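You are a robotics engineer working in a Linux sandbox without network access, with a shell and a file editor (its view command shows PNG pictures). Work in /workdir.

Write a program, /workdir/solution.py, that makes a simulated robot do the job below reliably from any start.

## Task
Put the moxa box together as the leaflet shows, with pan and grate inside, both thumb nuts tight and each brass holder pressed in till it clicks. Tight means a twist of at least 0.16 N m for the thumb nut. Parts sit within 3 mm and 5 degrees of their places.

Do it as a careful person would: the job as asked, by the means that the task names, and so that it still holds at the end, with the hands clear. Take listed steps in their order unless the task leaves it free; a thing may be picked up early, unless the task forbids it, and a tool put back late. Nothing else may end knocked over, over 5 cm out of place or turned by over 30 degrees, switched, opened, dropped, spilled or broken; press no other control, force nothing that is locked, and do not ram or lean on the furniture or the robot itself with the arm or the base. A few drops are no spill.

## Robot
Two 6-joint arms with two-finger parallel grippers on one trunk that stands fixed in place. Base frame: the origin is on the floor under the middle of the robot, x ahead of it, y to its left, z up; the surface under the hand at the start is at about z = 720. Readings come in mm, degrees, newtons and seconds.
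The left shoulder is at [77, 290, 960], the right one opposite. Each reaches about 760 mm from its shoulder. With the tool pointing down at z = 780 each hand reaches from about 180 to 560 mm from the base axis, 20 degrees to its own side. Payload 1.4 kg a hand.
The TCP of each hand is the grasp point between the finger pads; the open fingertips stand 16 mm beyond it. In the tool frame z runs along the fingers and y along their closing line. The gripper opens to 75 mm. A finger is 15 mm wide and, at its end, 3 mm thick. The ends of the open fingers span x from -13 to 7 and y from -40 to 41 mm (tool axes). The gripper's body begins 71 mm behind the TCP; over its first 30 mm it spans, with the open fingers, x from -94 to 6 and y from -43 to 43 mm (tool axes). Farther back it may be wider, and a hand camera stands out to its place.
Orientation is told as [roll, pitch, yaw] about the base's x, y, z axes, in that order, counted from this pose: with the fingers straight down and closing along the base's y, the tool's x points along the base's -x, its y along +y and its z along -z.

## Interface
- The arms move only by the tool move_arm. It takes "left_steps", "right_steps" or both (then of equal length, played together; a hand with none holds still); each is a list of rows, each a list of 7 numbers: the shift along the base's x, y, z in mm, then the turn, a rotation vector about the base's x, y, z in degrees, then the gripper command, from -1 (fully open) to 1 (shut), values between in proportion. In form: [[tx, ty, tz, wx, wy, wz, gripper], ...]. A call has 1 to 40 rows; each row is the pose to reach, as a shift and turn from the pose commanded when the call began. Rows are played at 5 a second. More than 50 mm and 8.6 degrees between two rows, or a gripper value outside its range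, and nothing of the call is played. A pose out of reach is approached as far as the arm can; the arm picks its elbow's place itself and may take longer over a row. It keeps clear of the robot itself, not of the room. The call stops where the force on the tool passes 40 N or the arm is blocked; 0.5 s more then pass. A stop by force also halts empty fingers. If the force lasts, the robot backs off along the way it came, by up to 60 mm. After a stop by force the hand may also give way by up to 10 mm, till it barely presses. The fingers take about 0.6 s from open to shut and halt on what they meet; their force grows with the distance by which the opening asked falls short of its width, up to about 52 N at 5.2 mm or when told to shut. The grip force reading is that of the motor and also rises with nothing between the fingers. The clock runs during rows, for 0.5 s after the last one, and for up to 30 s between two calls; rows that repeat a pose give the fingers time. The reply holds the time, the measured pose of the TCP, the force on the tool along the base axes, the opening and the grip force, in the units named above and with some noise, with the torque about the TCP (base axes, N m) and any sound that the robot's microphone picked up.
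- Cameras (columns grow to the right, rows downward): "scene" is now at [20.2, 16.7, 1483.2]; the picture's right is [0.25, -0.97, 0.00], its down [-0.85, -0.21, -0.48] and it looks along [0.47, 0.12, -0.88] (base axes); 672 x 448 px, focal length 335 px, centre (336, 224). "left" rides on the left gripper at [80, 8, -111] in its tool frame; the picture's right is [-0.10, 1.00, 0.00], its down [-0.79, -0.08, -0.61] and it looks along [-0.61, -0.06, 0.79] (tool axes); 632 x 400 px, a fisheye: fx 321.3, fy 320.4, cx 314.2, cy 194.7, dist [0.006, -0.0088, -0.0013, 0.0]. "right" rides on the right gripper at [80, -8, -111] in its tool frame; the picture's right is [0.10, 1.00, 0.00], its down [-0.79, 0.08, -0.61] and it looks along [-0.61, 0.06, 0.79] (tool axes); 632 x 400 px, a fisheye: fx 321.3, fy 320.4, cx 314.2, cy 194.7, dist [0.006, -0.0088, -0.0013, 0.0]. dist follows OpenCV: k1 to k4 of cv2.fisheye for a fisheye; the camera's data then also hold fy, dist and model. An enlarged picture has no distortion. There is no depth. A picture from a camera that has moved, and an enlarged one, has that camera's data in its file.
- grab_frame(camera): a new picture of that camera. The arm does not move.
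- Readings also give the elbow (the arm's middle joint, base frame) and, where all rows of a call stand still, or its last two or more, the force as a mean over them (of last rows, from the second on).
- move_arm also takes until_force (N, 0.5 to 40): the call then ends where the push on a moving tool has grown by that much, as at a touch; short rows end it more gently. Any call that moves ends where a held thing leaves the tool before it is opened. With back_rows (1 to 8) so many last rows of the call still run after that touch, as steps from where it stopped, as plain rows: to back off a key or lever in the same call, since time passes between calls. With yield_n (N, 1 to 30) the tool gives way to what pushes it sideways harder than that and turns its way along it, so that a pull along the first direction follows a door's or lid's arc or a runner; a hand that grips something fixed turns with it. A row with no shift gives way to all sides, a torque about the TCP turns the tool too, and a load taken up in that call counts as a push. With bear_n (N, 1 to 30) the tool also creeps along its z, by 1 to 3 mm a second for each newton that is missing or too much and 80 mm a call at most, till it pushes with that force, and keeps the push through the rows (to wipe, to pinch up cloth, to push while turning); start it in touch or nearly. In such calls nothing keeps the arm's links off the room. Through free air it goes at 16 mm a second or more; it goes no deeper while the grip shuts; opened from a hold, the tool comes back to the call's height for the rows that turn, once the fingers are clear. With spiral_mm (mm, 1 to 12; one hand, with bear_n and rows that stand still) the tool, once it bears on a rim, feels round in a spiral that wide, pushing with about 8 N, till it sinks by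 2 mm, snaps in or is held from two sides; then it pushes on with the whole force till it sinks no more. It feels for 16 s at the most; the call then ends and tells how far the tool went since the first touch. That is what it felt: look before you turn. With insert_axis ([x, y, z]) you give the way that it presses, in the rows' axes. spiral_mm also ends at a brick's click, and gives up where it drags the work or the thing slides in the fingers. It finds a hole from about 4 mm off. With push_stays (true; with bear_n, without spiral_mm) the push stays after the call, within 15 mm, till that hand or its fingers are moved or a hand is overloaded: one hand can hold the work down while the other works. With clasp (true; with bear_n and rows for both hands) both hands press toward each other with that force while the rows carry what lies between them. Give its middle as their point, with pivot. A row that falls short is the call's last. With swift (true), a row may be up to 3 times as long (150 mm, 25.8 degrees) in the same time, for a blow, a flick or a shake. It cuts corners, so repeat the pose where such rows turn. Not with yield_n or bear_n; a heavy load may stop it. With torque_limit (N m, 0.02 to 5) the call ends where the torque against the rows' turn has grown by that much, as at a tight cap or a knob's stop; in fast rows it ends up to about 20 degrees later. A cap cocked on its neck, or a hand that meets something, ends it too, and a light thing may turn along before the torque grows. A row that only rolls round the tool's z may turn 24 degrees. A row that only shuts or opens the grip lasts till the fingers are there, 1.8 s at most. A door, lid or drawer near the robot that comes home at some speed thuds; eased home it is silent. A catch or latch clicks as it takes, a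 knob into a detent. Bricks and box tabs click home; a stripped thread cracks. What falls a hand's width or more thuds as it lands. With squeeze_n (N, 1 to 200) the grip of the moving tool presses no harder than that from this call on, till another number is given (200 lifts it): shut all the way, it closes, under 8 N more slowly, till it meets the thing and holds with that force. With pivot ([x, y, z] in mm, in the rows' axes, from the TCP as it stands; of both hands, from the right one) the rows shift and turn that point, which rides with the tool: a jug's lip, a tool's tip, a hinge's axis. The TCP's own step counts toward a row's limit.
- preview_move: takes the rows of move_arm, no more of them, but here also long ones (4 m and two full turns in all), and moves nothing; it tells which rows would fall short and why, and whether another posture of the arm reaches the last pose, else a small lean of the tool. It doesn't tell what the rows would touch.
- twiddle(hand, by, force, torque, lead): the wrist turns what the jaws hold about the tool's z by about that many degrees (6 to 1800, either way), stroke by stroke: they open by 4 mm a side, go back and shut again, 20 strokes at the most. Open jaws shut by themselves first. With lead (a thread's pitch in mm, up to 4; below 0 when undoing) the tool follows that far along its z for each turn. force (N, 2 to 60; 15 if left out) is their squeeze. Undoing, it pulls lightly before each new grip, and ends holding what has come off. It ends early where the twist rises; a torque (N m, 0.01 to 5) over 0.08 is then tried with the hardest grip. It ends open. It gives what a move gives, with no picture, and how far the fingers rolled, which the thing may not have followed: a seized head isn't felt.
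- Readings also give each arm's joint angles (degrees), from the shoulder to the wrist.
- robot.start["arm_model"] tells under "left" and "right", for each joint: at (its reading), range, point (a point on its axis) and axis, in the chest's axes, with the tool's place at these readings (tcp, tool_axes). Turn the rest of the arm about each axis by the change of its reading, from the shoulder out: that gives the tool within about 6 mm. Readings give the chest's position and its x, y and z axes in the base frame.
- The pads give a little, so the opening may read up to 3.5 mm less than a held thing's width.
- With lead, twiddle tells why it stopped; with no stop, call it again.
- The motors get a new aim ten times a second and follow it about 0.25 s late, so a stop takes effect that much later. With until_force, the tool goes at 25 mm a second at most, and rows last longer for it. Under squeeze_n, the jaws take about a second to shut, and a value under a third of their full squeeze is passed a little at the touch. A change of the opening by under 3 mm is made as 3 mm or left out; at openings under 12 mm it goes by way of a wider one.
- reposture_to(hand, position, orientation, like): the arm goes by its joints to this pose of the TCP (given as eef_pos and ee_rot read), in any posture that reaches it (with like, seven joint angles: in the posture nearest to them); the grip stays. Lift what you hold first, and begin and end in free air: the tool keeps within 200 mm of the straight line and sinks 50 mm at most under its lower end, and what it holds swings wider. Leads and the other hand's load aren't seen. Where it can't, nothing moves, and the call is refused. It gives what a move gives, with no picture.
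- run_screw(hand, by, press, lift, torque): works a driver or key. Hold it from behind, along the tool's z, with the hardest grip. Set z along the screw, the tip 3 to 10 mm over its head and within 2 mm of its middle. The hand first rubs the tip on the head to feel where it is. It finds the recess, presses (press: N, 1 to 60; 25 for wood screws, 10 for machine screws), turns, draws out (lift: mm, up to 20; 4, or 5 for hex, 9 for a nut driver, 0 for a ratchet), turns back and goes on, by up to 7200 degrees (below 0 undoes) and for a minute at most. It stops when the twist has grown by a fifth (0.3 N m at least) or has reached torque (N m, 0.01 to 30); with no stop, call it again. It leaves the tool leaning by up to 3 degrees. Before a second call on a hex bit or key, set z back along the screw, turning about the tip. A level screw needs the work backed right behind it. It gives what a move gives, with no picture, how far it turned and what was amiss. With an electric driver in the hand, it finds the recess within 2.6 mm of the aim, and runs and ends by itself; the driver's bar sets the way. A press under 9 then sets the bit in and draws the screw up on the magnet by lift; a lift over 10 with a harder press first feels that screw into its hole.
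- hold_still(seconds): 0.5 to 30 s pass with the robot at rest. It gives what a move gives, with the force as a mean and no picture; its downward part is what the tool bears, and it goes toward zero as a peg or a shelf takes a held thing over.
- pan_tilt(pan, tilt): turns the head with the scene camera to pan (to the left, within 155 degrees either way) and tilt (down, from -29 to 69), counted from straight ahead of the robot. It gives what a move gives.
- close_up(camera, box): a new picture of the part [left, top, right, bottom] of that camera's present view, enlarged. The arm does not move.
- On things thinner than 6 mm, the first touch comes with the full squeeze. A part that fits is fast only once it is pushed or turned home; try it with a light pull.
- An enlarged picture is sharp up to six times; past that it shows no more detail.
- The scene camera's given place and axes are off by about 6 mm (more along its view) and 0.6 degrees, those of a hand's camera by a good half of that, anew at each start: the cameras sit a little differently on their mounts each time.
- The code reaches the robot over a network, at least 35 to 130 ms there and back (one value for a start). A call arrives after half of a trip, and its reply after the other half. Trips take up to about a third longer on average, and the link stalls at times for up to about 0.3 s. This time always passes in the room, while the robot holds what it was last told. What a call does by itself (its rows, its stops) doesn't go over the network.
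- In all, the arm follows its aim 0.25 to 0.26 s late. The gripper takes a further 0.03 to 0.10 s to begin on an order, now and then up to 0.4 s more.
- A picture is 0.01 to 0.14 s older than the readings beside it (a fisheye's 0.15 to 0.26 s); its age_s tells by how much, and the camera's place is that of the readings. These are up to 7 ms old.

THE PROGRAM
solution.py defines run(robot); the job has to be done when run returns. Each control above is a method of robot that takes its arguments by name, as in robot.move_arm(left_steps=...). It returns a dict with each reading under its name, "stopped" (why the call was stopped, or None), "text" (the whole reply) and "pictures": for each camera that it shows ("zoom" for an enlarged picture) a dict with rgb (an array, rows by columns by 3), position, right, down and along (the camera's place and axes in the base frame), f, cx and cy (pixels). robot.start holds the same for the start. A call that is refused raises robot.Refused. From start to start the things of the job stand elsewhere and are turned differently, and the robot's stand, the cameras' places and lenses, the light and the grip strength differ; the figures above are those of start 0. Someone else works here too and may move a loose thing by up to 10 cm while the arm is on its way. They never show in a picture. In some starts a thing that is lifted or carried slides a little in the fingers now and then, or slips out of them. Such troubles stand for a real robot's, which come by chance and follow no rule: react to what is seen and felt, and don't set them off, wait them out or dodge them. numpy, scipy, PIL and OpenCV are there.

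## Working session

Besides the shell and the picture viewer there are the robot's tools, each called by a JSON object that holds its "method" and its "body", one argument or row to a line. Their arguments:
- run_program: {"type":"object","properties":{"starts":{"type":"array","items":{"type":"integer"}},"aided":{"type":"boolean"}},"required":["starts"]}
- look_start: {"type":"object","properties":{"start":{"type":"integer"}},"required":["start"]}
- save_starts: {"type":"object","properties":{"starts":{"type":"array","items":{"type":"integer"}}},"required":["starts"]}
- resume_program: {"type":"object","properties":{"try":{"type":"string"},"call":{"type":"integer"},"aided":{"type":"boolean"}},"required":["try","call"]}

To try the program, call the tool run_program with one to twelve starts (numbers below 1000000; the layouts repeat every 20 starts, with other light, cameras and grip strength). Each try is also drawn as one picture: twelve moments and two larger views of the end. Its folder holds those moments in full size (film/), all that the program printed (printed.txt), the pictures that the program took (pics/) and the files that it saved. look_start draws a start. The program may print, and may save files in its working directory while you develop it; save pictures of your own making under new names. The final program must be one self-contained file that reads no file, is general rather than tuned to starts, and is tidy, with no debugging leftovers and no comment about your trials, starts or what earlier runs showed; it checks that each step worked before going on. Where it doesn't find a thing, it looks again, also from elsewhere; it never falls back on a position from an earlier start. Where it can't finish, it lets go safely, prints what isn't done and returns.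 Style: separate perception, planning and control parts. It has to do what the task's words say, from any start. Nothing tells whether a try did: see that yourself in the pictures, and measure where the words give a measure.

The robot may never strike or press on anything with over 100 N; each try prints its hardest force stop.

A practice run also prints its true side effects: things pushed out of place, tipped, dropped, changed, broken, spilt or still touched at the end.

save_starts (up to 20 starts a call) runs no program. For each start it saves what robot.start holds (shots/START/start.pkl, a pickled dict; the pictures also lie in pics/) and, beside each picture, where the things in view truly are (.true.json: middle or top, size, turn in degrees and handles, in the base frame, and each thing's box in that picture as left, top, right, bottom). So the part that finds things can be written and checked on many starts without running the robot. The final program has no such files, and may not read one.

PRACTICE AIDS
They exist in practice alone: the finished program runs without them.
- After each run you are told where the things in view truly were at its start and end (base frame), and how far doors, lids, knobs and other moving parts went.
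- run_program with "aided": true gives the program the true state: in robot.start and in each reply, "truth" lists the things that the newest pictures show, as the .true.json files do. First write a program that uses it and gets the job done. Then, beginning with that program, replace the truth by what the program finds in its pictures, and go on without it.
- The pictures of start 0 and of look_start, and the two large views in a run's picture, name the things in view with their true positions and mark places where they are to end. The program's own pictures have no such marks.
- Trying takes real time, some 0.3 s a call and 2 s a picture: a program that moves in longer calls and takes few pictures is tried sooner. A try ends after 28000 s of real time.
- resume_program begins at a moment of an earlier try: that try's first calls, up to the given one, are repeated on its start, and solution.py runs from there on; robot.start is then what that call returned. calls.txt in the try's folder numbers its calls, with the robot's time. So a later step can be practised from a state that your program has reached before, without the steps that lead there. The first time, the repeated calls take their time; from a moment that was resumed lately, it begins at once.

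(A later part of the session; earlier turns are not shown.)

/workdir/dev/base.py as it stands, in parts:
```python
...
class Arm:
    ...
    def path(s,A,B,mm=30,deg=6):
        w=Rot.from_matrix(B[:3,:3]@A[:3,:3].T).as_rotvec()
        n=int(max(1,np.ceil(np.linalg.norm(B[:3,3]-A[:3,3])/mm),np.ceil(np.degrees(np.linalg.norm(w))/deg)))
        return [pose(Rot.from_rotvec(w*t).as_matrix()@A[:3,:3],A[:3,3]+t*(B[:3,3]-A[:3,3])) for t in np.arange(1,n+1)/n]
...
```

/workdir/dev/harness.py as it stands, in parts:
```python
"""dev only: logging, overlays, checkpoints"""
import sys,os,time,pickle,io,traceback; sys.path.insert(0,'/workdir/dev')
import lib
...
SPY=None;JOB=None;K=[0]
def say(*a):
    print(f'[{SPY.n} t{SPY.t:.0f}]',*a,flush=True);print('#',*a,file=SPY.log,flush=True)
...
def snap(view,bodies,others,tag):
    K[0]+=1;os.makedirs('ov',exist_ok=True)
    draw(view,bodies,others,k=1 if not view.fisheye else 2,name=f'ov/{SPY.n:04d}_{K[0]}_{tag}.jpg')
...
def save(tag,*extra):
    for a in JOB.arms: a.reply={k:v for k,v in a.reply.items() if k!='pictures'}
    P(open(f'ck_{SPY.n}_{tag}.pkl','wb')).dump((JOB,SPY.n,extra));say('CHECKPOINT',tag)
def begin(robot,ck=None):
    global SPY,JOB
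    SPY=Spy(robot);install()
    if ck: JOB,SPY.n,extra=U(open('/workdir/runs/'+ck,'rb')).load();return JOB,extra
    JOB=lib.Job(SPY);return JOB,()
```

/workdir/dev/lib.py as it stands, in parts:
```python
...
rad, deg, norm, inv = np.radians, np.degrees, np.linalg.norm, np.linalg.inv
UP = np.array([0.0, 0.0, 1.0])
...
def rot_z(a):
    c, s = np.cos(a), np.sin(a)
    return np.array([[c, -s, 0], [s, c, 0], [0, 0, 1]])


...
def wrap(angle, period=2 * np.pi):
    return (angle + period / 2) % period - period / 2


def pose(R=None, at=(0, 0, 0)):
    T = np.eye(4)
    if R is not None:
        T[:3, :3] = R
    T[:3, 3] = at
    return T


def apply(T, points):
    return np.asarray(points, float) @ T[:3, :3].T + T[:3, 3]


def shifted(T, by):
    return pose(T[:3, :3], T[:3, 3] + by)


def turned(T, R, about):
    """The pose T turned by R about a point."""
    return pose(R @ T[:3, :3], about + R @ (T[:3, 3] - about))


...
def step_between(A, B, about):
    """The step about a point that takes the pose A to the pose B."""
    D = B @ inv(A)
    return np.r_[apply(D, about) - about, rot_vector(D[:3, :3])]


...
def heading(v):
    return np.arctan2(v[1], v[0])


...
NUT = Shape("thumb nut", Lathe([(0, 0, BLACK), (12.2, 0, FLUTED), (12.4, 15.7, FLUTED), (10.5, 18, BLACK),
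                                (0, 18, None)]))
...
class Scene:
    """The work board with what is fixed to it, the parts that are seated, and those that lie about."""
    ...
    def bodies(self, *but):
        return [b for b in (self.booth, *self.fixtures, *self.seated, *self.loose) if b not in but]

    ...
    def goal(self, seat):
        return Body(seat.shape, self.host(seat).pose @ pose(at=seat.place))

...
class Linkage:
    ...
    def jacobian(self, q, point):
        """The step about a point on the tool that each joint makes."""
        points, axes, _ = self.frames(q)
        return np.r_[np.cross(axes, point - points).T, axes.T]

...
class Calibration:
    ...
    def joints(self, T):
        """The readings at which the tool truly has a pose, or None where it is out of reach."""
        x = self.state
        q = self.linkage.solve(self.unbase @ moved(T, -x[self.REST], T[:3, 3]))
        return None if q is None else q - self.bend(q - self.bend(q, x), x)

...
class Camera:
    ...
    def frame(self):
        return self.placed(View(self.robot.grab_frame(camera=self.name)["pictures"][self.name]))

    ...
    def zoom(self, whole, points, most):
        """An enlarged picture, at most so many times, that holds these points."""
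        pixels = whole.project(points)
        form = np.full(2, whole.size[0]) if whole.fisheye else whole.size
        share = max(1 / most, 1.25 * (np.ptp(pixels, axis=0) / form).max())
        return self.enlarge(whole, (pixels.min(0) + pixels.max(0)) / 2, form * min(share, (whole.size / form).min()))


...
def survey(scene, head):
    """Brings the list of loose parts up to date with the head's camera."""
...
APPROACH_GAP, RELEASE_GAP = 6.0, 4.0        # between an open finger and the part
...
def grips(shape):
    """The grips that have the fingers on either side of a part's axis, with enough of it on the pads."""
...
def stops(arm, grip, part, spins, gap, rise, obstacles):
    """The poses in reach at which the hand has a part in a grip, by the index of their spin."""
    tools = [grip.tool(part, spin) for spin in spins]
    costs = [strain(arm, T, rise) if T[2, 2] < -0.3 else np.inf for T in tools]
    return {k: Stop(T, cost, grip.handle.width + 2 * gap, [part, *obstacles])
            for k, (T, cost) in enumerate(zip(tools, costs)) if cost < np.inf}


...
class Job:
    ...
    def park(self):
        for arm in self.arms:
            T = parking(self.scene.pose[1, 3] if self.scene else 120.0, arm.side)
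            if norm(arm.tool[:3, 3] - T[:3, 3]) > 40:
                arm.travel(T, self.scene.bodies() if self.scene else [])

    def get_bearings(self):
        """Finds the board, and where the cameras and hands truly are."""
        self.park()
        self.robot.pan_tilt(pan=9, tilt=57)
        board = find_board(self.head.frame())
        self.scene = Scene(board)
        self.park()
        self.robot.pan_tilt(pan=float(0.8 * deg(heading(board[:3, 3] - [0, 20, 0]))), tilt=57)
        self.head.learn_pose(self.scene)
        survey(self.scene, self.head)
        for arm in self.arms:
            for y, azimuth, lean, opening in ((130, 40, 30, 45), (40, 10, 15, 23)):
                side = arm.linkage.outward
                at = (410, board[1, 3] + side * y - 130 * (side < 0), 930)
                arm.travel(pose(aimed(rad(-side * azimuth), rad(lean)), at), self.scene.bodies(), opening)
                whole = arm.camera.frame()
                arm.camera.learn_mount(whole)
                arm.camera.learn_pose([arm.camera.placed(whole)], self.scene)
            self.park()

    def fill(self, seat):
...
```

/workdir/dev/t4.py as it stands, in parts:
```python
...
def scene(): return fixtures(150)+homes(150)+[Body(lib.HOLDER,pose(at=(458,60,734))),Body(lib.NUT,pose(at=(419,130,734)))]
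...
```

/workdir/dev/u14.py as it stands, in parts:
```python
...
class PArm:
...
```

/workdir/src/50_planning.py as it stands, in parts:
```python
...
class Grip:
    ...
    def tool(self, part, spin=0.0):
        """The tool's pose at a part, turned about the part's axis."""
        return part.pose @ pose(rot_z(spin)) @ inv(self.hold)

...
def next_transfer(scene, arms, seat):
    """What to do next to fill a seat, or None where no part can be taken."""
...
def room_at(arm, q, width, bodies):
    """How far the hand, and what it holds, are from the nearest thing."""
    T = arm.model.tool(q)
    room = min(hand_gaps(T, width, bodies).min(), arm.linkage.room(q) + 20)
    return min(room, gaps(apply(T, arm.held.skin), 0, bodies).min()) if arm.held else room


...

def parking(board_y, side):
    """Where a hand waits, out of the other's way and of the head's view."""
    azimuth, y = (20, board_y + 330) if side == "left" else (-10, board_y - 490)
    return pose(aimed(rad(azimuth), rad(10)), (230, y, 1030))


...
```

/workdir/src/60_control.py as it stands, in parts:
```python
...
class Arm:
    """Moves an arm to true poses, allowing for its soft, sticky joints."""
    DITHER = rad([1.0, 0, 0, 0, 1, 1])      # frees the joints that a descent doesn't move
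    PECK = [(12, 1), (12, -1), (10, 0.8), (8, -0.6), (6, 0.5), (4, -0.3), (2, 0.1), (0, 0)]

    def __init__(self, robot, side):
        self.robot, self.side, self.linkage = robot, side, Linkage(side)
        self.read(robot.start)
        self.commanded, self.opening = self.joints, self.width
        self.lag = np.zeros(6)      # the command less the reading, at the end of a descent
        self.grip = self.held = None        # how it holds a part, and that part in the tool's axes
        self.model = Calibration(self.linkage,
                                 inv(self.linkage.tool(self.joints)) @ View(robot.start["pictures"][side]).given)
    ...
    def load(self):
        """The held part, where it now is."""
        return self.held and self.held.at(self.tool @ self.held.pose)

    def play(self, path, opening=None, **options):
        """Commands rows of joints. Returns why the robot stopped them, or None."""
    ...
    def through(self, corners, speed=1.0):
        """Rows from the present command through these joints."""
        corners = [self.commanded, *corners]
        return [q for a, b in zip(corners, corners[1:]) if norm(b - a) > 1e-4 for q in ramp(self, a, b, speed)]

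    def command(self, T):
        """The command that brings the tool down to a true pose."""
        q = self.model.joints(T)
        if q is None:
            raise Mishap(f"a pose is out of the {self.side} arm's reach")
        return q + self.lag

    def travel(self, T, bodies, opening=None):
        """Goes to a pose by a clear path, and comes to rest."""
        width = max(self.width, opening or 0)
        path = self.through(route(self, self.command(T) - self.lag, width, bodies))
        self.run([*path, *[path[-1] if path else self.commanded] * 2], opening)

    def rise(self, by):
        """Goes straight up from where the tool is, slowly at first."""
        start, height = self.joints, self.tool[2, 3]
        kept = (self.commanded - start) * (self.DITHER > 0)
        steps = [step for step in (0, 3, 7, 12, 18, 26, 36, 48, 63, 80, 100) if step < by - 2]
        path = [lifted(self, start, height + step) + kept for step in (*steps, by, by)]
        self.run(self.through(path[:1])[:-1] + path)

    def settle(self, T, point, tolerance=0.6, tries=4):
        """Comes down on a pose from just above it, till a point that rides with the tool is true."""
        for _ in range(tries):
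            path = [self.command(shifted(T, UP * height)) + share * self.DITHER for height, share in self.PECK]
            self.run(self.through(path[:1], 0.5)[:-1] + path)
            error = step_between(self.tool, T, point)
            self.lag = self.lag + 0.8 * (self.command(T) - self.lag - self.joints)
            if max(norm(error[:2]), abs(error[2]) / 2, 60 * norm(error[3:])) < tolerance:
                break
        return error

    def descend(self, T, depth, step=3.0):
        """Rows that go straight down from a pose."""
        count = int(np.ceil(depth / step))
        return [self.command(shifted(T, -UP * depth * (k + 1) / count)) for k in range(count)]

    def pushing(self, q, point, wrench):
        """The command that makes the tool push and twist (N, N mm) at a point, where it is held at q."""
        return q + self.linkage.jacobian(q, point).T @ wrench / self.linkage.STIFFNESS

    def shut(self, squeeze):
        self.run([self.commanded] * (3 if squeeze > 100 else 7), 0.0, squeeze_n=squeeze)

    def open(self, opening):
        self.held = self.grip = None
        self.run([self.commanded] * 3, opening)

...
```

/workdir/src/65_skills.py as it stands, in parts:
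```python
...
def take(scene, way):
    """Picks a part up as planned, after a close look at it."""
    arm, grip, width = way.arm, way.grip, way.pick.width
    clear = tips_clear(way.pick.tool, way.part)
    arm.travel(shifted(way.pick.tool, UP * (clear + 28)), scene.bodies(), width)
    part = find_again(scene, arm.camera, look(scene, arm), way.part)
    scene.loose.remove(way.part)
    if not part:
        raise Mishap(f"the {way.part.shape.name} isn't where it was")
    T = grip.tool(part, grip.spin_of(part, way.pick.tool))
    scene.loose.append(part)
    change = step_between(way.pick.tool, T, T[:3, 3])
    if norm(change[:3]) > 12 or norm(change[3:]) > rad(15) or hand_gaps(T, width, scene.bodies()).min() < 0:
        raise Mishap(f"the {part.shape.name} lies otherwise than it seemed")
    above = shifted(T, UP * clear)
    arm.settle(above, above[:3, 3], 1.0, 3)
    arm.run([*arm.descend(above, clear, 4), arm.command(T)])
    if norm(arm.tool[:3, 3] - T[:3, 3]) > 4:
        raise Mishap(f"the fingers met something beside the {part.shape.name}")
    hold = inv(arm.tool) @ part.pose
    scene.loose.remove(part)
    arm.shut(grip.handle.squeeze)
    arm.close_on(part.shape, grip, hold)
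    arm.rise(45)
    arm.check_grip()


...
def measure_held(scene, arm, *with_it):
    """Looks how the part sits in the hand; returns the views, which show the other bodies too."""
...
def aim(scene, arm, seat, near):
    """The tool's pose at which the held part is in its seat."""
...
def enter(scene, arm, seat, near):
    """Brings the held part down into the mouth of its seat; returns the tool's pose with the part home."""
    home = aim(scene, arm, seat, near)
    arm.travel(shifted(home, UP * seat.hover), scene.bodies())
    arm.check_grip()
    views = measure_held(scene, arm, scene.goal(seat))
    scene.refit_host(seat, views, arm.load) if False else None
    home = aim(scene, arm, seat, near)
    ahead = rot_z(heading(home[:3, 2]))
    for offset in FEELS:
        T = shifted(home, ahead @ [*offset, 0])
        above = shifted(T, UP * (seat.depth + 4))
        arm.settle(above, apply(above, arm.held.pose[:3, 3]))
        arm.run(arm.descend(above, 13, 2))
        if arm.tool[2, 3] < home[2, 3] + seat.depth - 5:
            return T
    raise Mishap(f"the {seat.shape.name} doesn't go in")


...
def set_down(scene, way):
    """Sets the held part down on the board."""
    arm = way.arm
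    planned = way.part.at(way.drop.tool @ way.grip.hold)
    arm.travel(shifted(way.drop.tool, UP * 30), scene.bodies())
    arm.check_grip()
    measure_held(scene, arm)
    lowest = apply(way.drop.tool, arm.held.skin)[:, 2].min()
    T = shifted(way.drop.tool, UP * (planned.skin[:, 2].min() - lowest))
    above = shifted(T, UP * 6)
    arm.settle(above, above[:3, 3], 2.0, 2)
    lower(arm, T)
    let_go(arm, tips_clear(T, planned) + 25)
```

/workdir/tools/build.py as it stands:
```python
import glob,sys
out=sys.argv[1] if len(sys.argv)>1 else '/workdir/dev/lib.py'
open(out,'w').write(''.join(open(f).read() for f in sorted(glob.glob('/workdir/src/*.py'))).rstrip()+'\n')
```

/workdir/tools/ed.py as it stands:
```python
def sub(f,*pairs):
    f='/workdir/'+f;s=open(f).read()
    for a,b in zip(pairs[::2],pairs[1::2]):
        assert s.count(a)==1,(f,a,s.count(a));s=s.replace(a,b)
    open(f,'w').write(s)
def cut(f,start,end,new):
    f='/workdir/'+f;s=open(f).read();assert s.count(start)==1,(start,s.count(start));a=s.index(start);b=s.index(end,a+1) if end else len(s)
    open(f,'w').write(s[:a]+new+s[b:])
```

```bash
cd /workdir && cat > dev/v1.py <<'E'
from u14 import *
arms=[PArm('left'),PArm('right')]
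G=[g for g in grips(NUT) if not g.handle.flipped]
print([(g.lean,round(g.cost,1)) for g in G if 0<=g.lean<=50])
for y0 in (50,100,150,200):
    sc=Scene(pose(at=(488,y0,720)))
    for s in sc.seats[:3]: s.part=sc.goal(s)
    for seat in sc.seats[3:5]:
        for arm in arms:
            out=[]
            for lean in (0,5,10,15,20,25,30,35,40):
                g=[g for g in G if g.lean==lean][0]
                sp=rad(np.arange(-180,180,5))
                st=stops(arm,g,sc.goal(seat),sp,RELEASE_GAP,15,sc.bodies())
                ok=[round(deg(sp[k])) for k,s in st.items() if s.cost<2.5 and s.crowding<3]
                runs=np.split(ok,np.flatnonzero(np.diff(ok)>5)+1) if ok else []
                out.append(f"{lean}:"+','.join(f'{r[0]}..{r[-1]}' for r in runs))
            if any(len(o)>3 for o in out): print(y0,seat.place[1],arm.side[0],' '.join(out))
E
python3 tools/build.py; cd dev && python3 v1.py
```

```text
[(0, 0.3), (5, 0.2), (10, 0.2), (15, np.float64(0.2)), (20, np.float64(0.1)), (25, np.float64(0.1)), (30, np.float64(0.2)), (35, np.float64(0.2)), (40, np.float64(0.2)), (45, 0.2), (50, 0.3), (0, 0.3), (5, 0.2), (10, 0.2), (15, 0.1), (20, np.float64(0.1)), (25, np.float64(0.1)), (30, np.float64(0.2)), (35, np.float64(0.2)), (40, np.float64(0.4)), (45, np.float64(0.4)), (50, np.float64(0.4))]
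50 -79 l 0: 5: 10: 15: 20: 25: 30:-45..-20 35:-70..5 40:-80..15
50 -79 r 0: 5: 10: 15: 20: 25:0..55 30:-20..75 35:-25..85 40:-30..85
50 79 l 0: 5: 10: 15:-55..20 20:-80..45 25:-90..50 30:-90..55 35:-95..55 40:-95..55
100 -79 l 0: 5: 10: 15: 20: 25:-50..-5 30:-70..15 35:-80..25 40:-85..30
100 -79 r 0: 5: 10: 15: 20: 25: 30:10..55 35:-5..70 40:-15..80
100 79 l 0:-130..-115,85..100 5:-125..-120,95..100 10: 15:-90..60 20:-95..65 25:-95..65 30:-95..70 35:-95..65 40:-95..65
150 -79 l 0: 5: 10: 15: 20:-50..5 25:-75..25 30:-85..35 35:-90..40 40:-90..45
150 -79 r 0: 5: 10: 15: 20: 25: 30: 35:30..45 40:5..70
150 79 l 0:-125..-95,80..105 5:-120..-90,70..105 10:-120..105 15:-105..90 20:-100..85 25:-95..80 30:-95..80 35:-95..75 40:-90..75
200 -79 l 0: 5: 10: 15:-45..5 20:-80..40 25:-85..50 30:-90..50 35:-95..55 40:-95..55
200 79 l 0:-120..-85,80..115 5:-115..-70,65..110 10:-115..110 15:-110..105 20:-100..95 25:-95..90 30:-90..85 35:-90..85 40:-90..85
```

```bash
cd /workdir && cat > /tmp/e.py <<'E'
import sys; sys.path.insert(0,'/workdir/tools')
from ed import *
sub('src/60_control.py','''    DITHER = rad([1.0, 0, 0, 0, 1, 1])      # frees the joints that a descent doesn't move
    PECK = [(12, 1), (12, -1), (10, 0.8), (8, -0.6), (6, 0.5), (4, -0.3), (2, 0.1), (0, 0)]
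''','''    FRICTION = rad([0.1, 0.3, 0.13, 0.2, 0.15, 0.1])        # how far each joint stays behind its command
    EASE = (1, 0.8, 0.6, 0.45, 0.33, 0.24, 0.16, 0.1, 0.05, 0.02, 0)
''','''(self.commanded - start) * (self.DITHER > 0)''','''(self.commanded - start) * [1, 0, 0, 0, 1, 1]''')
cut('src/60_control.py','    def settle(','    def descend(','''    def settle(self, T, point, bodies, tolerance=0.6, tries=3):
        """Eases down on a pose from just above it, till a point that rides with the tool is true."""
        lead = run_up(self, self.command(T) - self.lag, bodies)
        self.lag = -np.sign(lead) * self.FRICTION
        for _ in range(tries):
            goal = self.command(T)
            self.run(self.through([goal + lead], 0.5) + [goal + share * lead for share in self.EASE])
            error = step_between(self.tool, T, point)
            if max(norm(error[:2]), abs(error[2]) / 2, 60 * norm(error[3:])) < tolerance:
                break
            self.lag = np.clip(self.lag + 0.5 * (goal - self.lag - self.joints), -rad(1), rad(1))
        return error

''')
sub('src/50_planning.py','''def parking(''','''def run_up(arm, q, bodies):
    """From how far off each joint sets out for the last stretch, so that it comes from one side."""
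    T = arm.linkage.tool(q)
    up = np.linalg.lstsq(arm.linkage.jacobian(q, T[:3, 3]), [0, 0, 12, 0, 0, 0], rcond=None)[0]
    size = np.clip(abs(up), rad(1.1), rad(8))

    def cost(lead):
        room = room_at(arm, q + lead, arm.width, bodies)
        return norm(arm.linkage.tool(q + lead)[:2, 3] - T[:2, 3]) + 4 * max(0, 10 - room)

    return min((size * [a, *np.where(up[1:4] < 0, -1, 1), b, 1] for a in (1, -1) for b in (1, -1)), key=cost)


def parking(''')
sub('src/65_skills.py','arm.settle(above, above[:3, 3], 1.0, 3)','arm.settle(above, above[:3, 3], scene.bodies(), 1.0, 3)',
'arm.settle(above, apply(above, arm.held.pose[:3, 3]))','arm.settle(above, apply(above, arm.held.pose[:3, 3]), scene.bodies())',
'arm.settle(above, above[:3, 3], 2.0, 2)','arm.settle(above, above[:3, 3], scene.bodies(), 2.0, 2)',
'    scene.refit_host(seat, views, arm.load) if False else None\n','')
E
python3 /tmp/e.py && python3 tools/build.py && cat > solution.py <<'E'
import sys; sys.path.insert(0,'/workdir/dev')
import harness as H, lib
from util import *
def run(robot):
    job,_=H.begin(robot);sc=None
    job.get_bearings();H.save('bearings');sc=job.scene
    for seat in job.scene.seats[:3]:
        for k in range(3):
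            try:
                job.fill(seat);H.save(seat.shape.name);break
            except lib.Mishap as e:
                H.say('MISHAP',e)
                if any(a.held for a in job.arms): return
                job.park()
    seat=sc.seats[4]
    for k in range(3):
        try:
            survey(sc,job.head);way=next_transfer(sc,job.arms,seat);take(sc,way);break
        except Mishap as e: H.say(e);job.park()
    arm=way.arm;goal=sc.goal(seat)
    near=turned(way.drop.tool,rot_z(rad(50)),goal.middle)
    home=aim(sc,arm,seat,near);arm.travel(shifted(home,UP*seat.hover),sc.bodies())
    measure_held(sc,arm,goal);home=aim(sc,arm,seat,near)
    above=shifted(home,UP*16)
    arm.settle(above,goal.middle+UP*7,sc.bodies())
    H.save('above',home)
    def rep(tag):
        p=arm.load.pose[:3,3]-goal.pose[:3,3];H.say(tag,p.round(1),'az',deg(heading(arm.tool[:3,2])).round(1),arm.reply['left_contact_force'],arm.reply['left_wrist_torque'],arm.width)
    def pic(tag):
        v=arm.camera.zoom(arm.camera.frame(),goal.skin,3);H.snap(v,[goal],sc.bodies(),tag)
        H.say([(t['centre'],t['yaw'],t['tilt']) for t in H.SPY.truth if 'nut' in t['name'] and t['centre'][2]>790])
    rep('above')
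    arm.run(arm.descend(above,10,2));rep('10')
    arm.run(arm.descend(shifted(above,-UP*10),10,2));rep('20');pic('down')
    h=arm.tool[2,3]-home[2,3];held=arm.held;grip=arm.grip
    def at(a,h,F): 
        q=arm.model.joints(turned(shifted(home,UP*h),rot_z(rad(a)),goal.middle));return arm.pushing(q,goal.middle,np.r_[0,0,-F,0,0,0])
    for k in range(5):
        arm.run(arm.through([at(0,h,3)]));rep('push')
        arm.play([at(a,h,3) for a in np.linspace(0,-100,15)]);rep('turned');h=arm.tool[2,3]-home[2,3]
        arm.run(arm.through([at(-100,h,0)]));arm.open(36);arm.held=held;arm.grip=grip
        arm.run([at(a,h,0) for a in np.linspace(-100,0,15)]+[at(0,h,0)]);rep('back');pic('back')
        arm.shut(200);rep('shut')
    print(' '*1400)
E
```

```text
(no output)
```

{"method": "run_program", "body": {
  "starts": [1,16],
  "aided": true
}}

```text
start 1: the program ran to its end; ended at 258 s after 180 calls; force stops 0; side effects: moxa nut1 is still touched; picture: runs/016_start1/film.png
truly, at the start (base frame, mm): ash pan middle [388.0, 340.0, 743.0], turned -90.0 degrees; ember grate middle [393.0, 500.0, 743.0], turned -90.0 degrees; moxa box lid middle [543.0, 400.0, 752.0], turned -90.0 degrees; moxa stick middle [478.0, -55.0, 779.0], turned -90.0 degrees; moxa stick middle [478.0, -118.0, 779.0], turned -90.0 degrees; moxa stick middle [478.0, -181.0, 779.0], turned -90.0 degrees; moxa stick middle [478.0, -244.0, 779.0], turned -90.0 degrees; thumb nut middle [309.0, 262.0, 729.0], turned -103.0 degrees; thumb nut middle [440.0, 154.0, 743.0], turned 19.0 degrees; brass holder middle [297.0, 36.0, 734.0], turned -64.0 degrees; brass holder middle [575.0, 27.0, 750.0], turned -11.0 degrees; brass holder middle [575.0, -164.0, 750.0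], turned -95.0 degrees; brass holder middle [343.0, -309.0, 734.0], turned 145.0 degrees; moxa box work board middle [488.0, 150.0, 736.0], turned -90.0 degrees; moxa box middle [568.0, 150.0, 775.0], turned -90.0 degrees
truly, at the end (base frame, mm): ash pan middle [569.0, 150.0, 751.0], turned -90.0 degrees; ember grate middle [569.0, 150.0, 771.0], turned -90.0 degrees; moxa box lid middle [568.0, 150.0, 812.0], turned -90.0 degrees; moxa stick middle [478.0, -55.0, 779.0], turned -90.0 degrees; moxa stick middle [478.0, -118.0, 779.0], turned -90.0 degrees; moxa stick middle [478.0, -181.0, 779.0], turned -90.0 degrees; moxa stick middle [478.0, -244.0, 779.0], turned -90.0 degrees; thumb nut middle [568.0, 229.0, 818.0], turned -163.0 degrees; thumb nut middle [440.0, 154.0, 743.0], turned 19.0 degrees; brass holder middle [297.0, 36.0, 734.0], turned -64.0 degrees; brass holder middle [575.0, 27.0, 750.0], turned -11.0 degrees; brass holder middle [575.0, -164.0, 750.0], turned -95.0 degrees; brass holder middle [343.0, -309.0, 734.0], turned 145.0 degrees; moxa box middle [568.0, 150.0, 775.0], turned -90.0 degrees; moxa box work board middle [488.0, 150.0, 736.0], turned -90.0 degrees; moxa box leaflet middle [893.0, 164.0, 853.0], turned -89.0 degrees
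.6, 2.0] [-0.16, -0.3, 0.08] 23.8
[158 t225] turned [-1.1 -0.1  5.8] az -46.8 [-3.3, -0.1, 2.4] [-0.05, 0.05, 0.0] 23.8
[161 t232] back [-0.5 -1.7  6.3] az 51.6 [-3.3, 0.3, -0.9] [0.02, 0.01, -0.01] 35.8
[163 t232] [([568.0, 229.0, 818.0], 34.0, 0)]
[164 t233] shut [-0.3 -0.7  6.6] az 51.2 [1.3, -1.4, 1.8] [0.15, 0.13, 0.03] 23.2
[165 t234] push [-0.4 -0.7  6.3] az 51.2 [1.4, 0.9, 3.7] [-0.04, 0.09, -0.04] 23.2
[166 t238] turned [-0.4 -0.9  6.2] az -47.4 [3.2, 0.3, 3.7] [-0.13, -0.07, 0.09] 23.2
[169 t244] back [-0.5 -0.8  8.1] az 50.6 [-1.7, 0.1, 0.1] [0.01, -0.01, 0.01] 36.1
[171 t244] [([568.0, 229.0, 818.0], -65.0, 0)]
[172 t246] shut [-0.3 -0.6  6.6] az 50.4 [1.2, -0.4, 1.4] [0.03, -0.04, -0.08] 23.5
[173 t247] push [-0.5 -1.3  5.9] az 51.1 [-4.7, 0.9, 0.6] [-0.19, -0.33, 0.0] 23.5
[174 t250] turned [-0.3  1.3  5.3] az -48.0 [-4.6, 1.3, 1.6] [-0.06, -0.05, 0.06] 23.5
[177 t256] back [-0.3 -0.9  8.1] az 50.2 [1.9, -0.9, 1.0] [0.0, -0.02, 0.01] 35.6
[179 t256] [([568.0, 229.0, 818.0], -163.0, 0)]
[180 t258] shut [-0.4 -1.2  7.8] az 50.8 [-1.4, 0.6, 0.0] [-0.07, -0.11, 0.01] 23.8

start 16: the program ran to its end; ended at 264 s after 174 calls; force stops 0; side effects: moxa nut2 is still touched; picture: runs/016_start16/film.png
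truly, at the start (base frame, mm): ash pan middle [388.0, 390.0, 743.0], turned -90.0 degrees; ember grate middle [393.0, 550.0, 743.0], turned -90.0 degrees; moxa box lid middle [543.0, 450.0, 752.0], turned -90.0 degrees; moxa stick middle [478.0, -5.0, 779.0], turned -90.0 degrees; moxa stick middle [478.0, -68.0, 779.0], turned -90.0 degrees; moxa stick middle [478.0, -131.0, 779.0], turned -90.0 degrees; moxa stick middle [478.0, -194.0, 779.0], turned -90.0 degrees; thumb nut middle [385.0, 210.0, 743.0], turned 108.0 degrees; thumb nut middle [290.0, 246.0, 729.0], turned 116.0 degrees; brass holder middle [567.0, -186.0, 750.0], turned 43.0 degrees; brass holder middle [440.0, -81.0, 750.0], turned -90.0 degrees; brass holder middle [532.0, 18.0, 750.0], turned -96.0 degrees; brass holder middle [346.0, -204.0, 750.0], turned -35.0 degrees; moxa box work board middle [488.0, 200.0, 736.0], turned -90.0 degrees; moxa box middle [568.0, 200.0, 775.0], turned -90.0 degrees
truly, at the end (base frame, mm): ash pan middle [569.0, 200.0, 751.0], turned -89.0 degrees; ember grate middle [569.0, 201.0, 771.0], turned -89.0 degrees; moxa box lid middle [568.0, 202.0, 812.0], turned -89.0 degrees; moxa stick middle [478.0, -5.0, 779.0], turned -90.0 degrees; moxa stick middle [478.0, -68.0, 779.0], turned -90.0 degrees; moxa stick middle [478.0, -131.0, 779.0], turned -90.0 degrees; moxa stick middle [478.0, -194.0, 779.0], turned -90.0 degrees; thumb nut middle [385.0, 210.0, 743.0], turned 108.0 degrees; thumb nut middle [569.0, 280.0, 818.0], turned 111.0 degrees; brass holder middle [567.0, -186.0, 750.0], turned 43.0 degrees; brass holder middle [440.0, -81.0, 750.0], turned -90.0 degrees; brass holder middle [532.0, 18.0, 750.0], turned -96.0 degrees; brass holder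 middle [346.0, -204.0, 750.0], turned -35.0 degrees; moxa box middle [568.0, 201.0, 775.0], turned -90.0 degrees; moxa box work board middle [488.0, 200.0, 736.0], turned -90.0 degrees; moxa box leaflet middle [893.0, 219.0, 853.0], turned -89.0 degrees
, -0.5, 3.4] [0.09, 0.17, -0.04] 23.9
[152 t231] turned [ 0.2 -1.9  5.9] az -44.5 [-3.0, 0.3, 2.4] [-0.13, 0.1, 0.01] 23.9
[155 t237] back [-0.4 -0.3  7.7] az 52.7 [-1.4, 0.5, 0.0] [0.0, 0.01, 0.0] 35.9
[157 t237] [([568.0, 280.0, 818.0], -49.0, 0)]
[158 t239] shut [ 0.6 -0.9  7.7] az 53.4 [-1.4, 1.3, 1.1] [-0.15, -0.31, 0.03] 23.7
[159 t240] push [ 0.5 -0.5  7.3] az 52.7 [1.8, -0.3, 3.4] [-0.19, -0.15, -0.02] 23.7
[160 t243] turned [0.2 0.6 7.1] az -45.3 [-1.2, -1.5, 4.5] [-0.03, -0.18, 0.04] 23.5
[163 t250] back [-0.   0.6  8.7] az 54.3 [-5.3, -0.1, -0.7] [0.02, -0.04, -0.01] 35.4
[165 t250] [([568.0, 280.0, 818.0], -149.0, 0)]
[166 t251] shut [ 0.9 -0.1  6. ] az 53.1 [1.5, -1.2, -0.1] [-0.05, 0.08, -0.02] 23.7
[167 t252] push [ 0.6 -0.3  5.6] az 54.0 [1.1, 0.6, 2.8] [-0.1, -0.18, 0.02] 23.5
[168 t256] turned [0.4 0.1 5.3] az -44.7 [-0.2, -0.2, 2.6] [-0.05, 0.12, 0.06] 23.5
[171 t262] back [0.3 0.4 4.9] az 53.9 [3.3, 0.8, -1.3] [0.01, 0.02, -0.02] 36.3
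[173 t262] [([568.0, 280.0, 818.0], 111.0, 0)]
[174 t264] shut [ 0.5 -0.7  4.2] az 53.7 [0.6, -0.1, -0.8] [0.05, 0.01, 0.04] 23.5
```

```bash
cd /workdir && for s in 1 16; do sed -n '/CHECKPOINT lid/,$p' runs/016_start$s/printed.txt | cut -c1-170 | head -36; grep settle runs/016_start$s/printed.txt | cut -c1-100; done; sed -n '/CHECKPOINT above/,$p' runs/016_start1/calls.log | grep -v '^#' | cut -c1-250 | head -12; ls runs/016_start1/ov
```

```text
[116 t162] CHECKPOINT lid
[125 t167] pose True rest [ 0.6 -0.3 -0.5] [-0.09 -0.05  0.04]
[126 t167] find thumb nut OK m0.42 n103 moved [ 0.5 -0.3 -0.6] [ 0.  -0.3 -0. ] err[ 1.2 -0.8 -1.1] tilt 0.5/0 yaw -89.9/-103.0
[127 t171] settle [ 0.5 -0.   1.1] [-0.1 -0.3  0.1] lag [ 0.1  0.3  0.1 -0.2 -0.2 -0.1]
[132 t182] pose True rest [-0.  -0.5  0.1] [ 0.28  0.2  -0.16]
[132 t182] held thumb nut OK m0.66 n35 moved [ 1.7  1.7 -1.8] [ 0.9 -1.  -0.9] err[ 1.1  1.1 -1.2] tilt 1.4/0 yaw -15.4/-27.0
[133 t182] held thumb nut OK m0.60 n85 moved [-0.3 -0.1  0.6] [ 0.1 -0.5 -0. ] err[ 0.8  1.  -0.6] tilt 1.7/0 yaw -15.4/-27.0
[136 t192] settle [-0.4 -0.7 -0. ] [-0.4  0.1 -0.1] lag [ 0.1 -0.2 -0.1 -0.  -0.3  0. ]
[136 t192] CHECKPOINT above
[136 t192] above [ 0.4  0.7 16. ] az 52.6 [1.0, -0.2, 0.1] [0.03, -0.05, 0.03] 23.5
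[137 t194] 10 [1.  0.6 9.1] az 50.5 [0.8, -0.6, -0.4] [-0.03, 0.02, -0.06] 23.5
[138 t195] 20 [0.8 0.5 5.1] az 49.5 [1.8, -0.5, 3.0] [0.14, 0.23, -0.03] 23.2
[140 t195] [([568.0, 229.0, 819.0], -26.0, 0)]
[141 t196] push [0.3 0.1 4.6] az 49.9 [-3.3, -0.5, 1.3] [0.03, 0.0, -0.02] 23.5
[142 t200] turned [0.9 0.1 5. ] az -47.0 [3.6, -0.4, 3.2] [0.02, 0.01, 0.01] 23.2
[145 t206] back [ 0.1 -0.9  6.2] az 49.8 [0.2, 0.1, 0.6] [0.0, 0.02, 0.02] 36.4
[147 t206] [([568.0, 229.0, 819.0], -125.0, 0)]
[148 t208] shut [-0.5 -0.8  6.2] az 50.7 [1.0, 0.6, 2.8] [0.0, 0.19, 0.03] 23.8
[149 t209] push [-0.6 -0.5  5. ] az 52.0 [-4.0, 0.0, 1.8] [-0.13, -0.3, -0.03] 23.8
[150 t213] turned [-0.4  1.9  5.4] az -47.5 [2.9, -1.1, 2.3] [0.01, -0.03, 0.04] 23.8
[153 t219] back [-0.6 -1.2  6.8] az 50.8 [-0.9, 0.9, 0.0] [-0.01, -0.03, 0.02] 35.8
[155 t219] [([568.0, 229.0, 818.0], 135.0, 0)]
[156 t221] shut [-0.6 -0.9  6.7] az 50.3 [1.8, -0.4, 0.8] [0.03, 0.03, 0.03] 23.8
[157 t222] push [-0.9 -2.1  6. ] az 52.0 [-5.7, 0.6, 2.0] [-0.16, -0.3, 0.08] 23.8
[158 t225] turned [-1.1 -0.1  5.8] az -46.8 [-3.3, -0.1, 2.4] [-0.05, 0.05, 0.0] 23.8
[161 t232] back [-0.5 -1.7  6.3] az 51.6 [-3.3, 0.3, -0.9] [0.02, 0.01, -0.01] 35.8
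[163 t232] [([568.0, 229.0, 818.0], 34.0, 0)]
[164 t233] shut [-0.3 -0.7  6.6] az 51.2 [1.3, -1.4, 1.8] [0.15, 0.13, 0.03] 23.2
[165 t234] push [-0.4 -0.7  6.3] az 51.2 [1.4, 0.9, 3.7] [-0.04, 0.09, -0.04] 23.2
[166 t238] turned [-0.4 -0.9  6.2] az -47.4 [3.2, 0.3, 3.7] [-0.13, -0.07, 0.09] 23.2
[169 t244] back [-0.5 -0.8  8.1] az 50.6 [-1.7, 0.1, 0.1] [0.01, -0.01, 0.01] 36.1
[171 t244] [([568.0, 229.0, 818.0], -65.0, 0)]
[172 t246] shut [-0.3 -0.6  6.6] az 50.4 [1.2, -0.4, 1.4] [0.03, -0.04, -0.08] 23.5
[173 t247] push [-0.5 -1.3  5.9] az 51.1 [-4.7, 0.9, 0.6] [-0.19, -0.33, 0.0] 23.5
[174 t250] turned [-0.3  1.3  5.3] az -48.0 [-4.6, 1.3, 1.6] [-0.06, -0.05, 0.06] 23.5
[177 t256] back [-0.3 -0.9  8.1] az 50.2 [1.9, -0.9, 1.0] [0.0, -0.02, 0.01] 35.6
[55 t46] settle [-0.2  0.3  0.6] [-0.1  0.2  0.2] lag [ 0.1  0.3  0.1 -0.2 -0.2 -0.1]
[62 t63] settle [ 0.3 -0.5  0.7] [ 0.   0.1 -0.1] lag [ 0.1  0.4 -0.2  0.  -0.1 -0.2]
[78 t85] settle [ 0.  -0.2  0.5] [-0.1 -0.1  0.2] lag [ 0.1  0.3  0.1 -0.2 -0.2 -0.1]
[86 t106] settle [ 1.5 -0.5  1.3] [ 0.  -0.5 -0.1] lag [ 0.1  0.2 -0.2 -0.3 -0.  -0.2]
[102 t129] settle [-0.8  0.2 -0.2] [-0.1  0.1  0.1] lag [ 0.1  0.3  0.1 -0.2 -0.2 -0.1]
[110 t148] settle [ 1.3 -0.8  4.6] [-0.2 -0.4 -0.1] lag [ 0.1 -0.2 -0.1 -0.5 -0.1 -0.1]
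[127 t171] settle [ 0.5 -0.   1.1] [-0.1 -0.3  0.1] lag [ 0.1  0.3  0.1 -0.2 -0.2 -0.1]
[136 t192] settle [-0.4 -0.7 -0. ] [-0.4  0.1 -0.1] lag [ 0.1 -0.2 -0.1 -0.  -0.3  0. ]
[112 t166] CHECKPOINT lid
[119 t172] pose True rest [ 0.1 -0.2  0. ] [-0.05  0.18  0.07]
[120 t172] find thumb nut OK m0.53 n109 moved [-0.  0.  0.] [ 0.1 -0.   0. ] err[-0.5  0.   0.4] tilt 0.8/0 yaw -90.3/116.0
[122 t179] settle [-0.3 -0.7 -0.5] [ 0.  -0.1  0.1] lag [ 0.1  0.3  0.1 -0.2 -0.2 -0.1]
[127 t191] pose True rest [-0.2 -1.2  0.3] [ 0.18  0.13 -0.31]
[127 t191] held thumb nut OK m0.72 n36 moved [ 0.9  0.4 -1.9] [ 0.7 -1.4 -1. ] err[ 0.4  0.  -1.3] tilt 1.7/1 yaw 40.9/-112.0
[128 t191] held thumb nut OK m0.65 n86 moved [-0.9 -0.7  1.2] [-0.9 -0.  -0. ] err[-0.5 -0.7 -0. ] tilt 1.6/1 yaw 40.9/-112.0
[130 t198] settle [-0.3  0.3 -0.7] [-0.4  0.1  0. ] lag [ 0.   0.2  0.1 -0.1  0.  -0.2]
[130 t198] CHECKPOINT above
[130 t198] above [ 0.3 -0.3 16.7] az 55.3 [-0.8, -0.4, 0.3] [-0.01, 0.0, 0.0] 23.2
[131 t199] 10 [ 0.3 -1.1  7.1] az 54.9 [1.7, 0.5, 0.4] [-0.29, -0.19, -0.06] 23.2
[132 t201] 20 [ 1.  -0.2  6. ] az 54.2 [1.0, 0.6, 5.5] [-0.19, -0.13, -0.03] 23.2
[134 t201] [([569.0, 279.0, 819.0], -111.0, 0)]
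[135 t202] push [ 0.6 -0.   5.9] az 54.3 [-2.2, 0.5, 1.5] [-0.07, -0.28, -0.02] 23.2
[136 t206] turned [0.3 0.5 5.5] az -44.0 [1.1, -1.2, 1.0] [-0.01, 0.31, 0.03] 23.2
[139 t212] back [ 0.5 -0.1  6.9] az 53.4 [3.7, -0.1, -0.5] [-0.01, 0.02, -0.02] 36.1
[141 t212] [([569.0, 279.0, 819.0], 149.0, 0)]
[142 t214] shut [ 1.1 -0.6  6.5] az 52.9 [0.3, -0.1, 1.8] [-0.02, 0.11, -0.01] 23.5
[143 t214] push [ 1.  -1.   5.8] az 53.4 [-0.7, -0.6, 3.1] [-0.01, 0.14, -0.05] 23.5
[144 t218] turned [0.2 0.1 5.2] az -44.7 [-3.3, -0.2, 1.9] [-0.09, -0.09, 0.05] 23.5
[147 t224] back [ 0.5 -0.6  6.9] az 53.0 [-1.0, 0.3, 0.0] [-0.01, -0.01, 0.01] 36.6
[149 t224] [([569.0, 279.0, 818.0], 51.0, 0)]
[150 t226] shut [0.9 0.2 7.3] az 53.9 [-1.2, 0.2, -0.2] [0.0, -0.07, 0.0] 23.9
[151 t227] push [0.8 0.2 6.3] az 53.8 [1.0, -0.5, 3.4] [0.09, 0.17, -0.04] 23.9
[152 t231] turned [ 0.2 -1.9  5.9] az -44.5 [-3.0, 0.3, 2.4] [-0.13, 0.1, 0.01] 23.9
[155 t237] back [-0.4 -0.3  7.7] az 52.7 [-1.4, 0.5, 0.0] [0.0, 0.01, 0.0] 35.9
[157 t237] [([568.0, 280.0, 818.0], -49.0, 0)]
[158 t239] shut [ 0.6 -0.9  7.7] az 53.4 [-1.4, 1.3, 1.1] [-0.15, -0.31, 0.03] 23.7
[159 t240] push [ 0.5 -0.5  7.3] az 52.7 [1.8, -0.3, 3.4] [-0.19, -0.15, -0.02] 23.7
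[160 t243] turned [0.2 0.6 7.1] az -45.3 [-1.2, -1.5, 4.5] [-0.03, -0.18, 0.04] 23.5
[163 t250] back [-0.   0.6  8.7] az 54.3 [-5.3, -0.1, -0.7] [0.02, -0.04, -0.01] 35.4
[165 t250] [([568.0, 280.0, 818.0], -149.0, 0)]
[166 t251] shut [ 0.9 -0.1  6. ] az 53.1 [1.5, -1.2, -0.1] [-0.05, 0.08, -0.02] 23.7
[167 t252] push [ 0.6 -0.3  5.6] az 54.0 [1.1, 0.6, 2.8] [-0.1, -0.18, 0.02] 23.5
[168 t256] turned [0.4 0.1 5.3] az -44.7 [-0.2, -0.2, 2.6] [-0.05, 0.12, 0.06] 23.5
[171 t262] back [0.3 0.4 4.9] az 53.9 [3.3, 0.8, -1.3] [0.01, 0.02, -0.02] 36.3
[54 t49] settle [ 0.4 -0.1  0.3] [ 0.1 -0.1  0.2] lag [ 0.1  0.3  0.1 -0.2 -0.2 -0.1]
[62 t69] settle [-0.5  0.  -0.6] [-0.1  0.1 -0.2] lag [ 0.1  0.2 -0.1 -0.2 -0.2 -0.1]
[76 t90] settle [-0.8 -0.6 -1.2] [-0.1  0.2  0.1] lag [ 0.1  0.3  0.1 -0.2 -0.2 -0.1]
[84 t110] settle [ 0.9 -0.4  1.7] [-0.2 -0.2  0.2] lag [ 0.1  0.2 -0.4  0.  -0.1 -0.3]
[98 t133] settle [ 0.3 -0.4 -0.3] [0.2 0.1 0.1] lag [ 0.1  0.3  0.1 -0.2 -0.2 -0.1]
[106 t152] settle [ 1.6 -1.2  3.5] [ 0.1 -0.6 -0.2] lag [ 0.  -0.1 -0.1 -0.6  0.  -0.1]
[122 t179] settle [-0.3 -0.7 -0.5] [ 0.  -0.1  0.1] lag [ 0.1  0.3  0.1 -0.2 -0.2 -0.1]
[130 t198] settle [-0.3  0.3 -0.7] [-0.4  0.1  0. ] lag [ 0.   0.2  0.1 -0.1  0.  -0.2]
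137 t193.5 left 5 {} [565.8, 226.3, 835.2] [-0.5, -12.3, 49.8] F [0.8, -0.6, -0.4] M [-0.03, 0.02, -0.06] w 23.5 51.0 
138 t195.1 left 5 {} [565.5, 226.2, 831.2] [-0.7, -12.4, 49.7] F [1.8, -0.5, 3.0] M [0.14, 0.23, -0.03] w 23.2 50.9 
139 grab_frame {'camera': 'left'}
140 close_up {'camera': 'left', 'box': [208, 53, 418, 264]}
141 t196.3 left 2 {} [565.0, 225.8, 830.7] [-0.6, -12.4, 49.7] F [-3.3, -0.5, 1.3] M [0.03, 0.0, -0.02] w 23.5 51.3 
142 t200.2 left 15 {} [566.3, 232.4, 831.0] [0.1, -14.2, -50.1] F [3.6, -0.4, 3.2] M [0.02, 0.01, 0.01] w 23.2 50.4 
143 t201.2 left 2 {} [566.2, 231.4, 831.5] [0.0, -14.0, -50.4] F [4.6, -0.3, 0.9] M [0.02, 0.21, -0.05] w 23.2 51.2 
144 t202.6 left 3 {} [565.2, 232.5, 829.7] [-0.1, -13.9, -50.3] F [0.1, -0.5, 0.1] M [-0.01, 0.0, 0.04] w 36.4 0.0 
145 t206.4 left 16 {} [564.8, 224.8, 832.3] [-0.6, -12.3, 49.5] F [0.2, 0.1, 0.6] M [0.0, 0.02, 0.02] w 36.4 0.0 
146 grab_frame {'camera': 'left'}
147 close_up {'camera': 'left', 'box': [209, 54, 419, 264]}
148 t208.0 left 3 {'squeeze_n': 200} [564.3, 224.9, 832.3] [-0.4, -12.3, 49.6] F [1.0, 0.6, 2.8] M [0.0, 0.19, 0.03] w 23.8 50.7 
0054_1_find.jpg
0060_2_held.jpg
0060_3_held.jpg
0077_4_find.jpg
0083_5_held.jpg
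0083_6_held.jpg
0101_7_find.jpg
0107_8_held.jpg
0107_9_held.jpg
0126_10_find.jpg
0132_11_held.jpg
0133_12_held.jpg
0140_13_down.jpg
0147_14_back.jpg
0155_15_back.jpg
0163_16_back.jpg
0171_17_back.jpg
0179_18_back.jpg
```

```bash
cd /workdir
cat > solution.py <<'E'
import sys; sys.path.insert(0,'/workdir/dev')
import harness as H, lib
from util import *
def run(robot):
    job,(home,)=H.begin(robot,'016_start1/ck_136_above.pkl');sc=job.scene;arm=job.arms[0];seat=sc.seats[4];goal=sc.goal(seat)
    above=shifted(home,UP*16);held=arm.held;grip=arm.grip
    def rep(tag):
        T=arm.tool@held.pose;p=T[:3,3]-goal.pose[:3,3];F=np.array(arm.reply['left_contact_force']);M=np.array(arm.reply['left_wrist_torque'])+np.cross(arm.tool[:3,3]-goal.middle,F)/1000
        arm.camera.frame()
        H.say(tag,p.round(1),'az',deg(heading(arm.tool[:3,2])).round(1),F,M.round(2),arm.width,arm.reply['left_finger_force'],[(t['centre'][2],t['yaw'],t['tilt']) for t in H.SPY.truth if 'nut' in t['name'] and t['centre'][2]>790])
    arm.run(arm.descend(above,16,2));rep('down')
    def at(a,h,F,M=0): 
        q=arm.model.joints(turned(shifted(home,UP*h),rot_z(rad(a)),goal.middle));return arm.pushing(q,goal.middle,np.r_[0,0,-F,0,0,-M*1000])
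    arm.run(arm.through([arm.joints]));arm.open(34);arm.run(arm.through([at(0,2,0)]));rep('released')
    last=None
    for k in range(30):
        arm.run([at(0,2,0)]*5,0.0,squeeze_n=15)
        arm.play([at(a,2,2) for a in np.linspace(0,-130,17)]+[at(-130,2,2)]*2);rep('turned')
        yaw=[t['yaw'] for t in H.SPY.truth if 'nut' in t['name'] and t['centre'][2]>790][0]
        arm.run([at(-130,2,0)]*2+[at(a,2,0) for a in np.linspace(-130,0,17)],34)
        if last is not None and abs(wrap(yaw-last,360))<20: break
        last=yaw
    H.save('clutched',home)
    arm.run([at(0,2,0)]*5,0.0,squeeze_n=200);rep('shut')
    for a in np.arange(1,14,1.):
        arm.play([at(-a,2,0)]*4);rep(f'cmd {a}')
    for a in np.arange(16,100,8.):
        arm.play([at(-a,2,0)]*4);rep(f'cmd {a}')
    print(' '*1400)
E
```

```text
(no output)
```

{"method": "resume_program", "body": {
  "try": "016_start1",
  "call": 136,
  "aided": true
}}

```text
start 1: the program ran to its end; ended at 441 s after 128 calls; force stops 0; side effects: moxa nut1 is still touched; picture: runs/017_start1/film.png
truly, at the start (base frame, mm): ash pan middle [388.0, 340.0, 743.0], turned -90.0 degrees; ember grate middle [393.0, 500.0, 743.0], turned -90.0 degrees; moxa box lid middle [543.0, 400.0, 752.0], turned -90.0 degrees; moxa stick middle [478.0, -55.0, 779.0], turned -90.0 degrees; moxa stick middle [478.0, -118.0, 779.0], turned -90.0 degrees; moxa stick middle [478.0, -181.0, 779.0], turned -90.0 degrees; moxa stick middle [478.0, -244.0, 779.0], turned -90.0 degrees; thumb nut middle [309.0, 262.0, 729.0], turned -103.0 degrees; thumb nut middle [440.0, 154.0, 743.0], turned 19.0 degrees; brass holder middle [297.0, 36.0, 734.0], turned -64.0 degrees; brass holder middle [575.0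, 27.0, 750.0], turned -11.0 degrees; brass holder middle [575.0, -164.0, 750.0], turned -95.0 degrees; brass holder middle [343.0, -309.0, 734.0], turned 145.0 degrees; moxa box work board middle [488.0, 150.0, 736.0], turned -90.0 degrees; moxa box middle [568.0, 150.0, 775.0], turned -90.0 degrees
truly, at the end (base frame, mm): ash pan middle [568.0, 150.0, 751.0], turned -92.0 degrees; ember grate middle [568.0, 150.0, 771.0], turned -91.0 degrees; moxa box lid middle [568.0, 150.0, 812.0], turned -90.0 degrees; moxa stick middle [478.0, -55.0, 779.0], turned -90.0 degrees; moxa stick middle [478.0, -118.0, 779.0], turned -90.0 degrees; moxa stick middle [478.0, -181.0, 779.0], turned -90.0 degrees; moxa stick middle [478.0, -244.0, 779.0], turned -90.0 degrees; thumb nut middle [569.0, 229.0, 813.0], turned -49.0 degrees; thumb nut middle [440.0, 154.0, 743.0], turned 19.0 degrees; brass holder middle [297.0, 36.0, 734.0], turned -64.0 degrees; brass holder middle [575.0, 27.0, 750.0], turned -11.0 degrees; brass holder middle [575.0, -164.0, 750.0], turned -95.0 degrees; brass holder middle [343.0, -309.0, 734.0], turned 145.0 degrees; moxa box middle [568.0, 150.0, 775.0], turned -91.0 degrees; moxa box work board middle [488.0, 150.0, 736.0], turned -90.0 degrees; moxa box leaflet middle [893.0, 164.0, 853.0], turned -89.0 degrees
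d 24.0 [-0.3 -0.5  3.8] az 28.7 [-1.1 -0.9 -0.2] [ 0.13 -0.05  0.41] 23.2 51.2 [(813.0, -41.0, 0)]
[248 t429] cmd 32.0 [ 0.4 -0.7  3.8] az 20.3 [0.3 0.  1.2] [0.13 0.04 0.43] 23.5 51.1 [(813.0, -45.0, 0)]
[250 t430] cmd 40.0 [ 2.  -0.5  3.7] az 12.6 [ 0.1 -0.2  1.1] [-0.06 -0.04  0.33] 23.5 51.2 [(813.0, -46.0, 0)]
[252 t432] cmd 48.0 [ 2.5 -0.7  3.7] az 4.0 [-1.1  0.  -0.3] [-0.12  0.01  0.33] 23.8 51.7 [(813.0, -46.0, 0)]
[254 t433] cmd 56.0 [ 2.7 -0.7  3.7] az -4.2 [ 0.8 -0.6  0.3] [0.04 0.04 0.3 ] 23.8 51.1 [(813.0, -46.0, 0)]
[256 t435] cmd 64.0 [ 2.5 -0.8  3.6] az -12.3 [-0.2  0.  -0.3] [-0.01 -0.04  0.29] 23.5 50.5 [(813.0, -46.0, 0)]
[258 t436] cmd 72.0 [ 2.2 -0.9  3.8] az -20.5 [ 0.5 -0.7  0.1] [0.   0.01 0.24] 23.5 50.6 [(813.0, -46.0, 0)]
[260 t438] cmd 80.0 [ 3.  -1.1  4.2] az -28.2 [ 2.4 -1.9  0.1] [-0.01  0.06  0.19] 23.0 51.3 [(813.0, -46.0, 0)]
[262 t440] cmd 88.0 [ 3.  -1.8  3.9] az -33.6 [ 0.4 -0.6  1.1] [-0.01  0.06  0.48] 23.2 51.0 [(813.0, -47.0, 0)]
[264 t441] cmd 96.0 [ 2.2 -1.9  3.8] az -42.6 [-0.3 -0.6  0.5] [-0.02  0.04  0.43] 23.8 51.7 [(813.0, -49.0, 0)]
```

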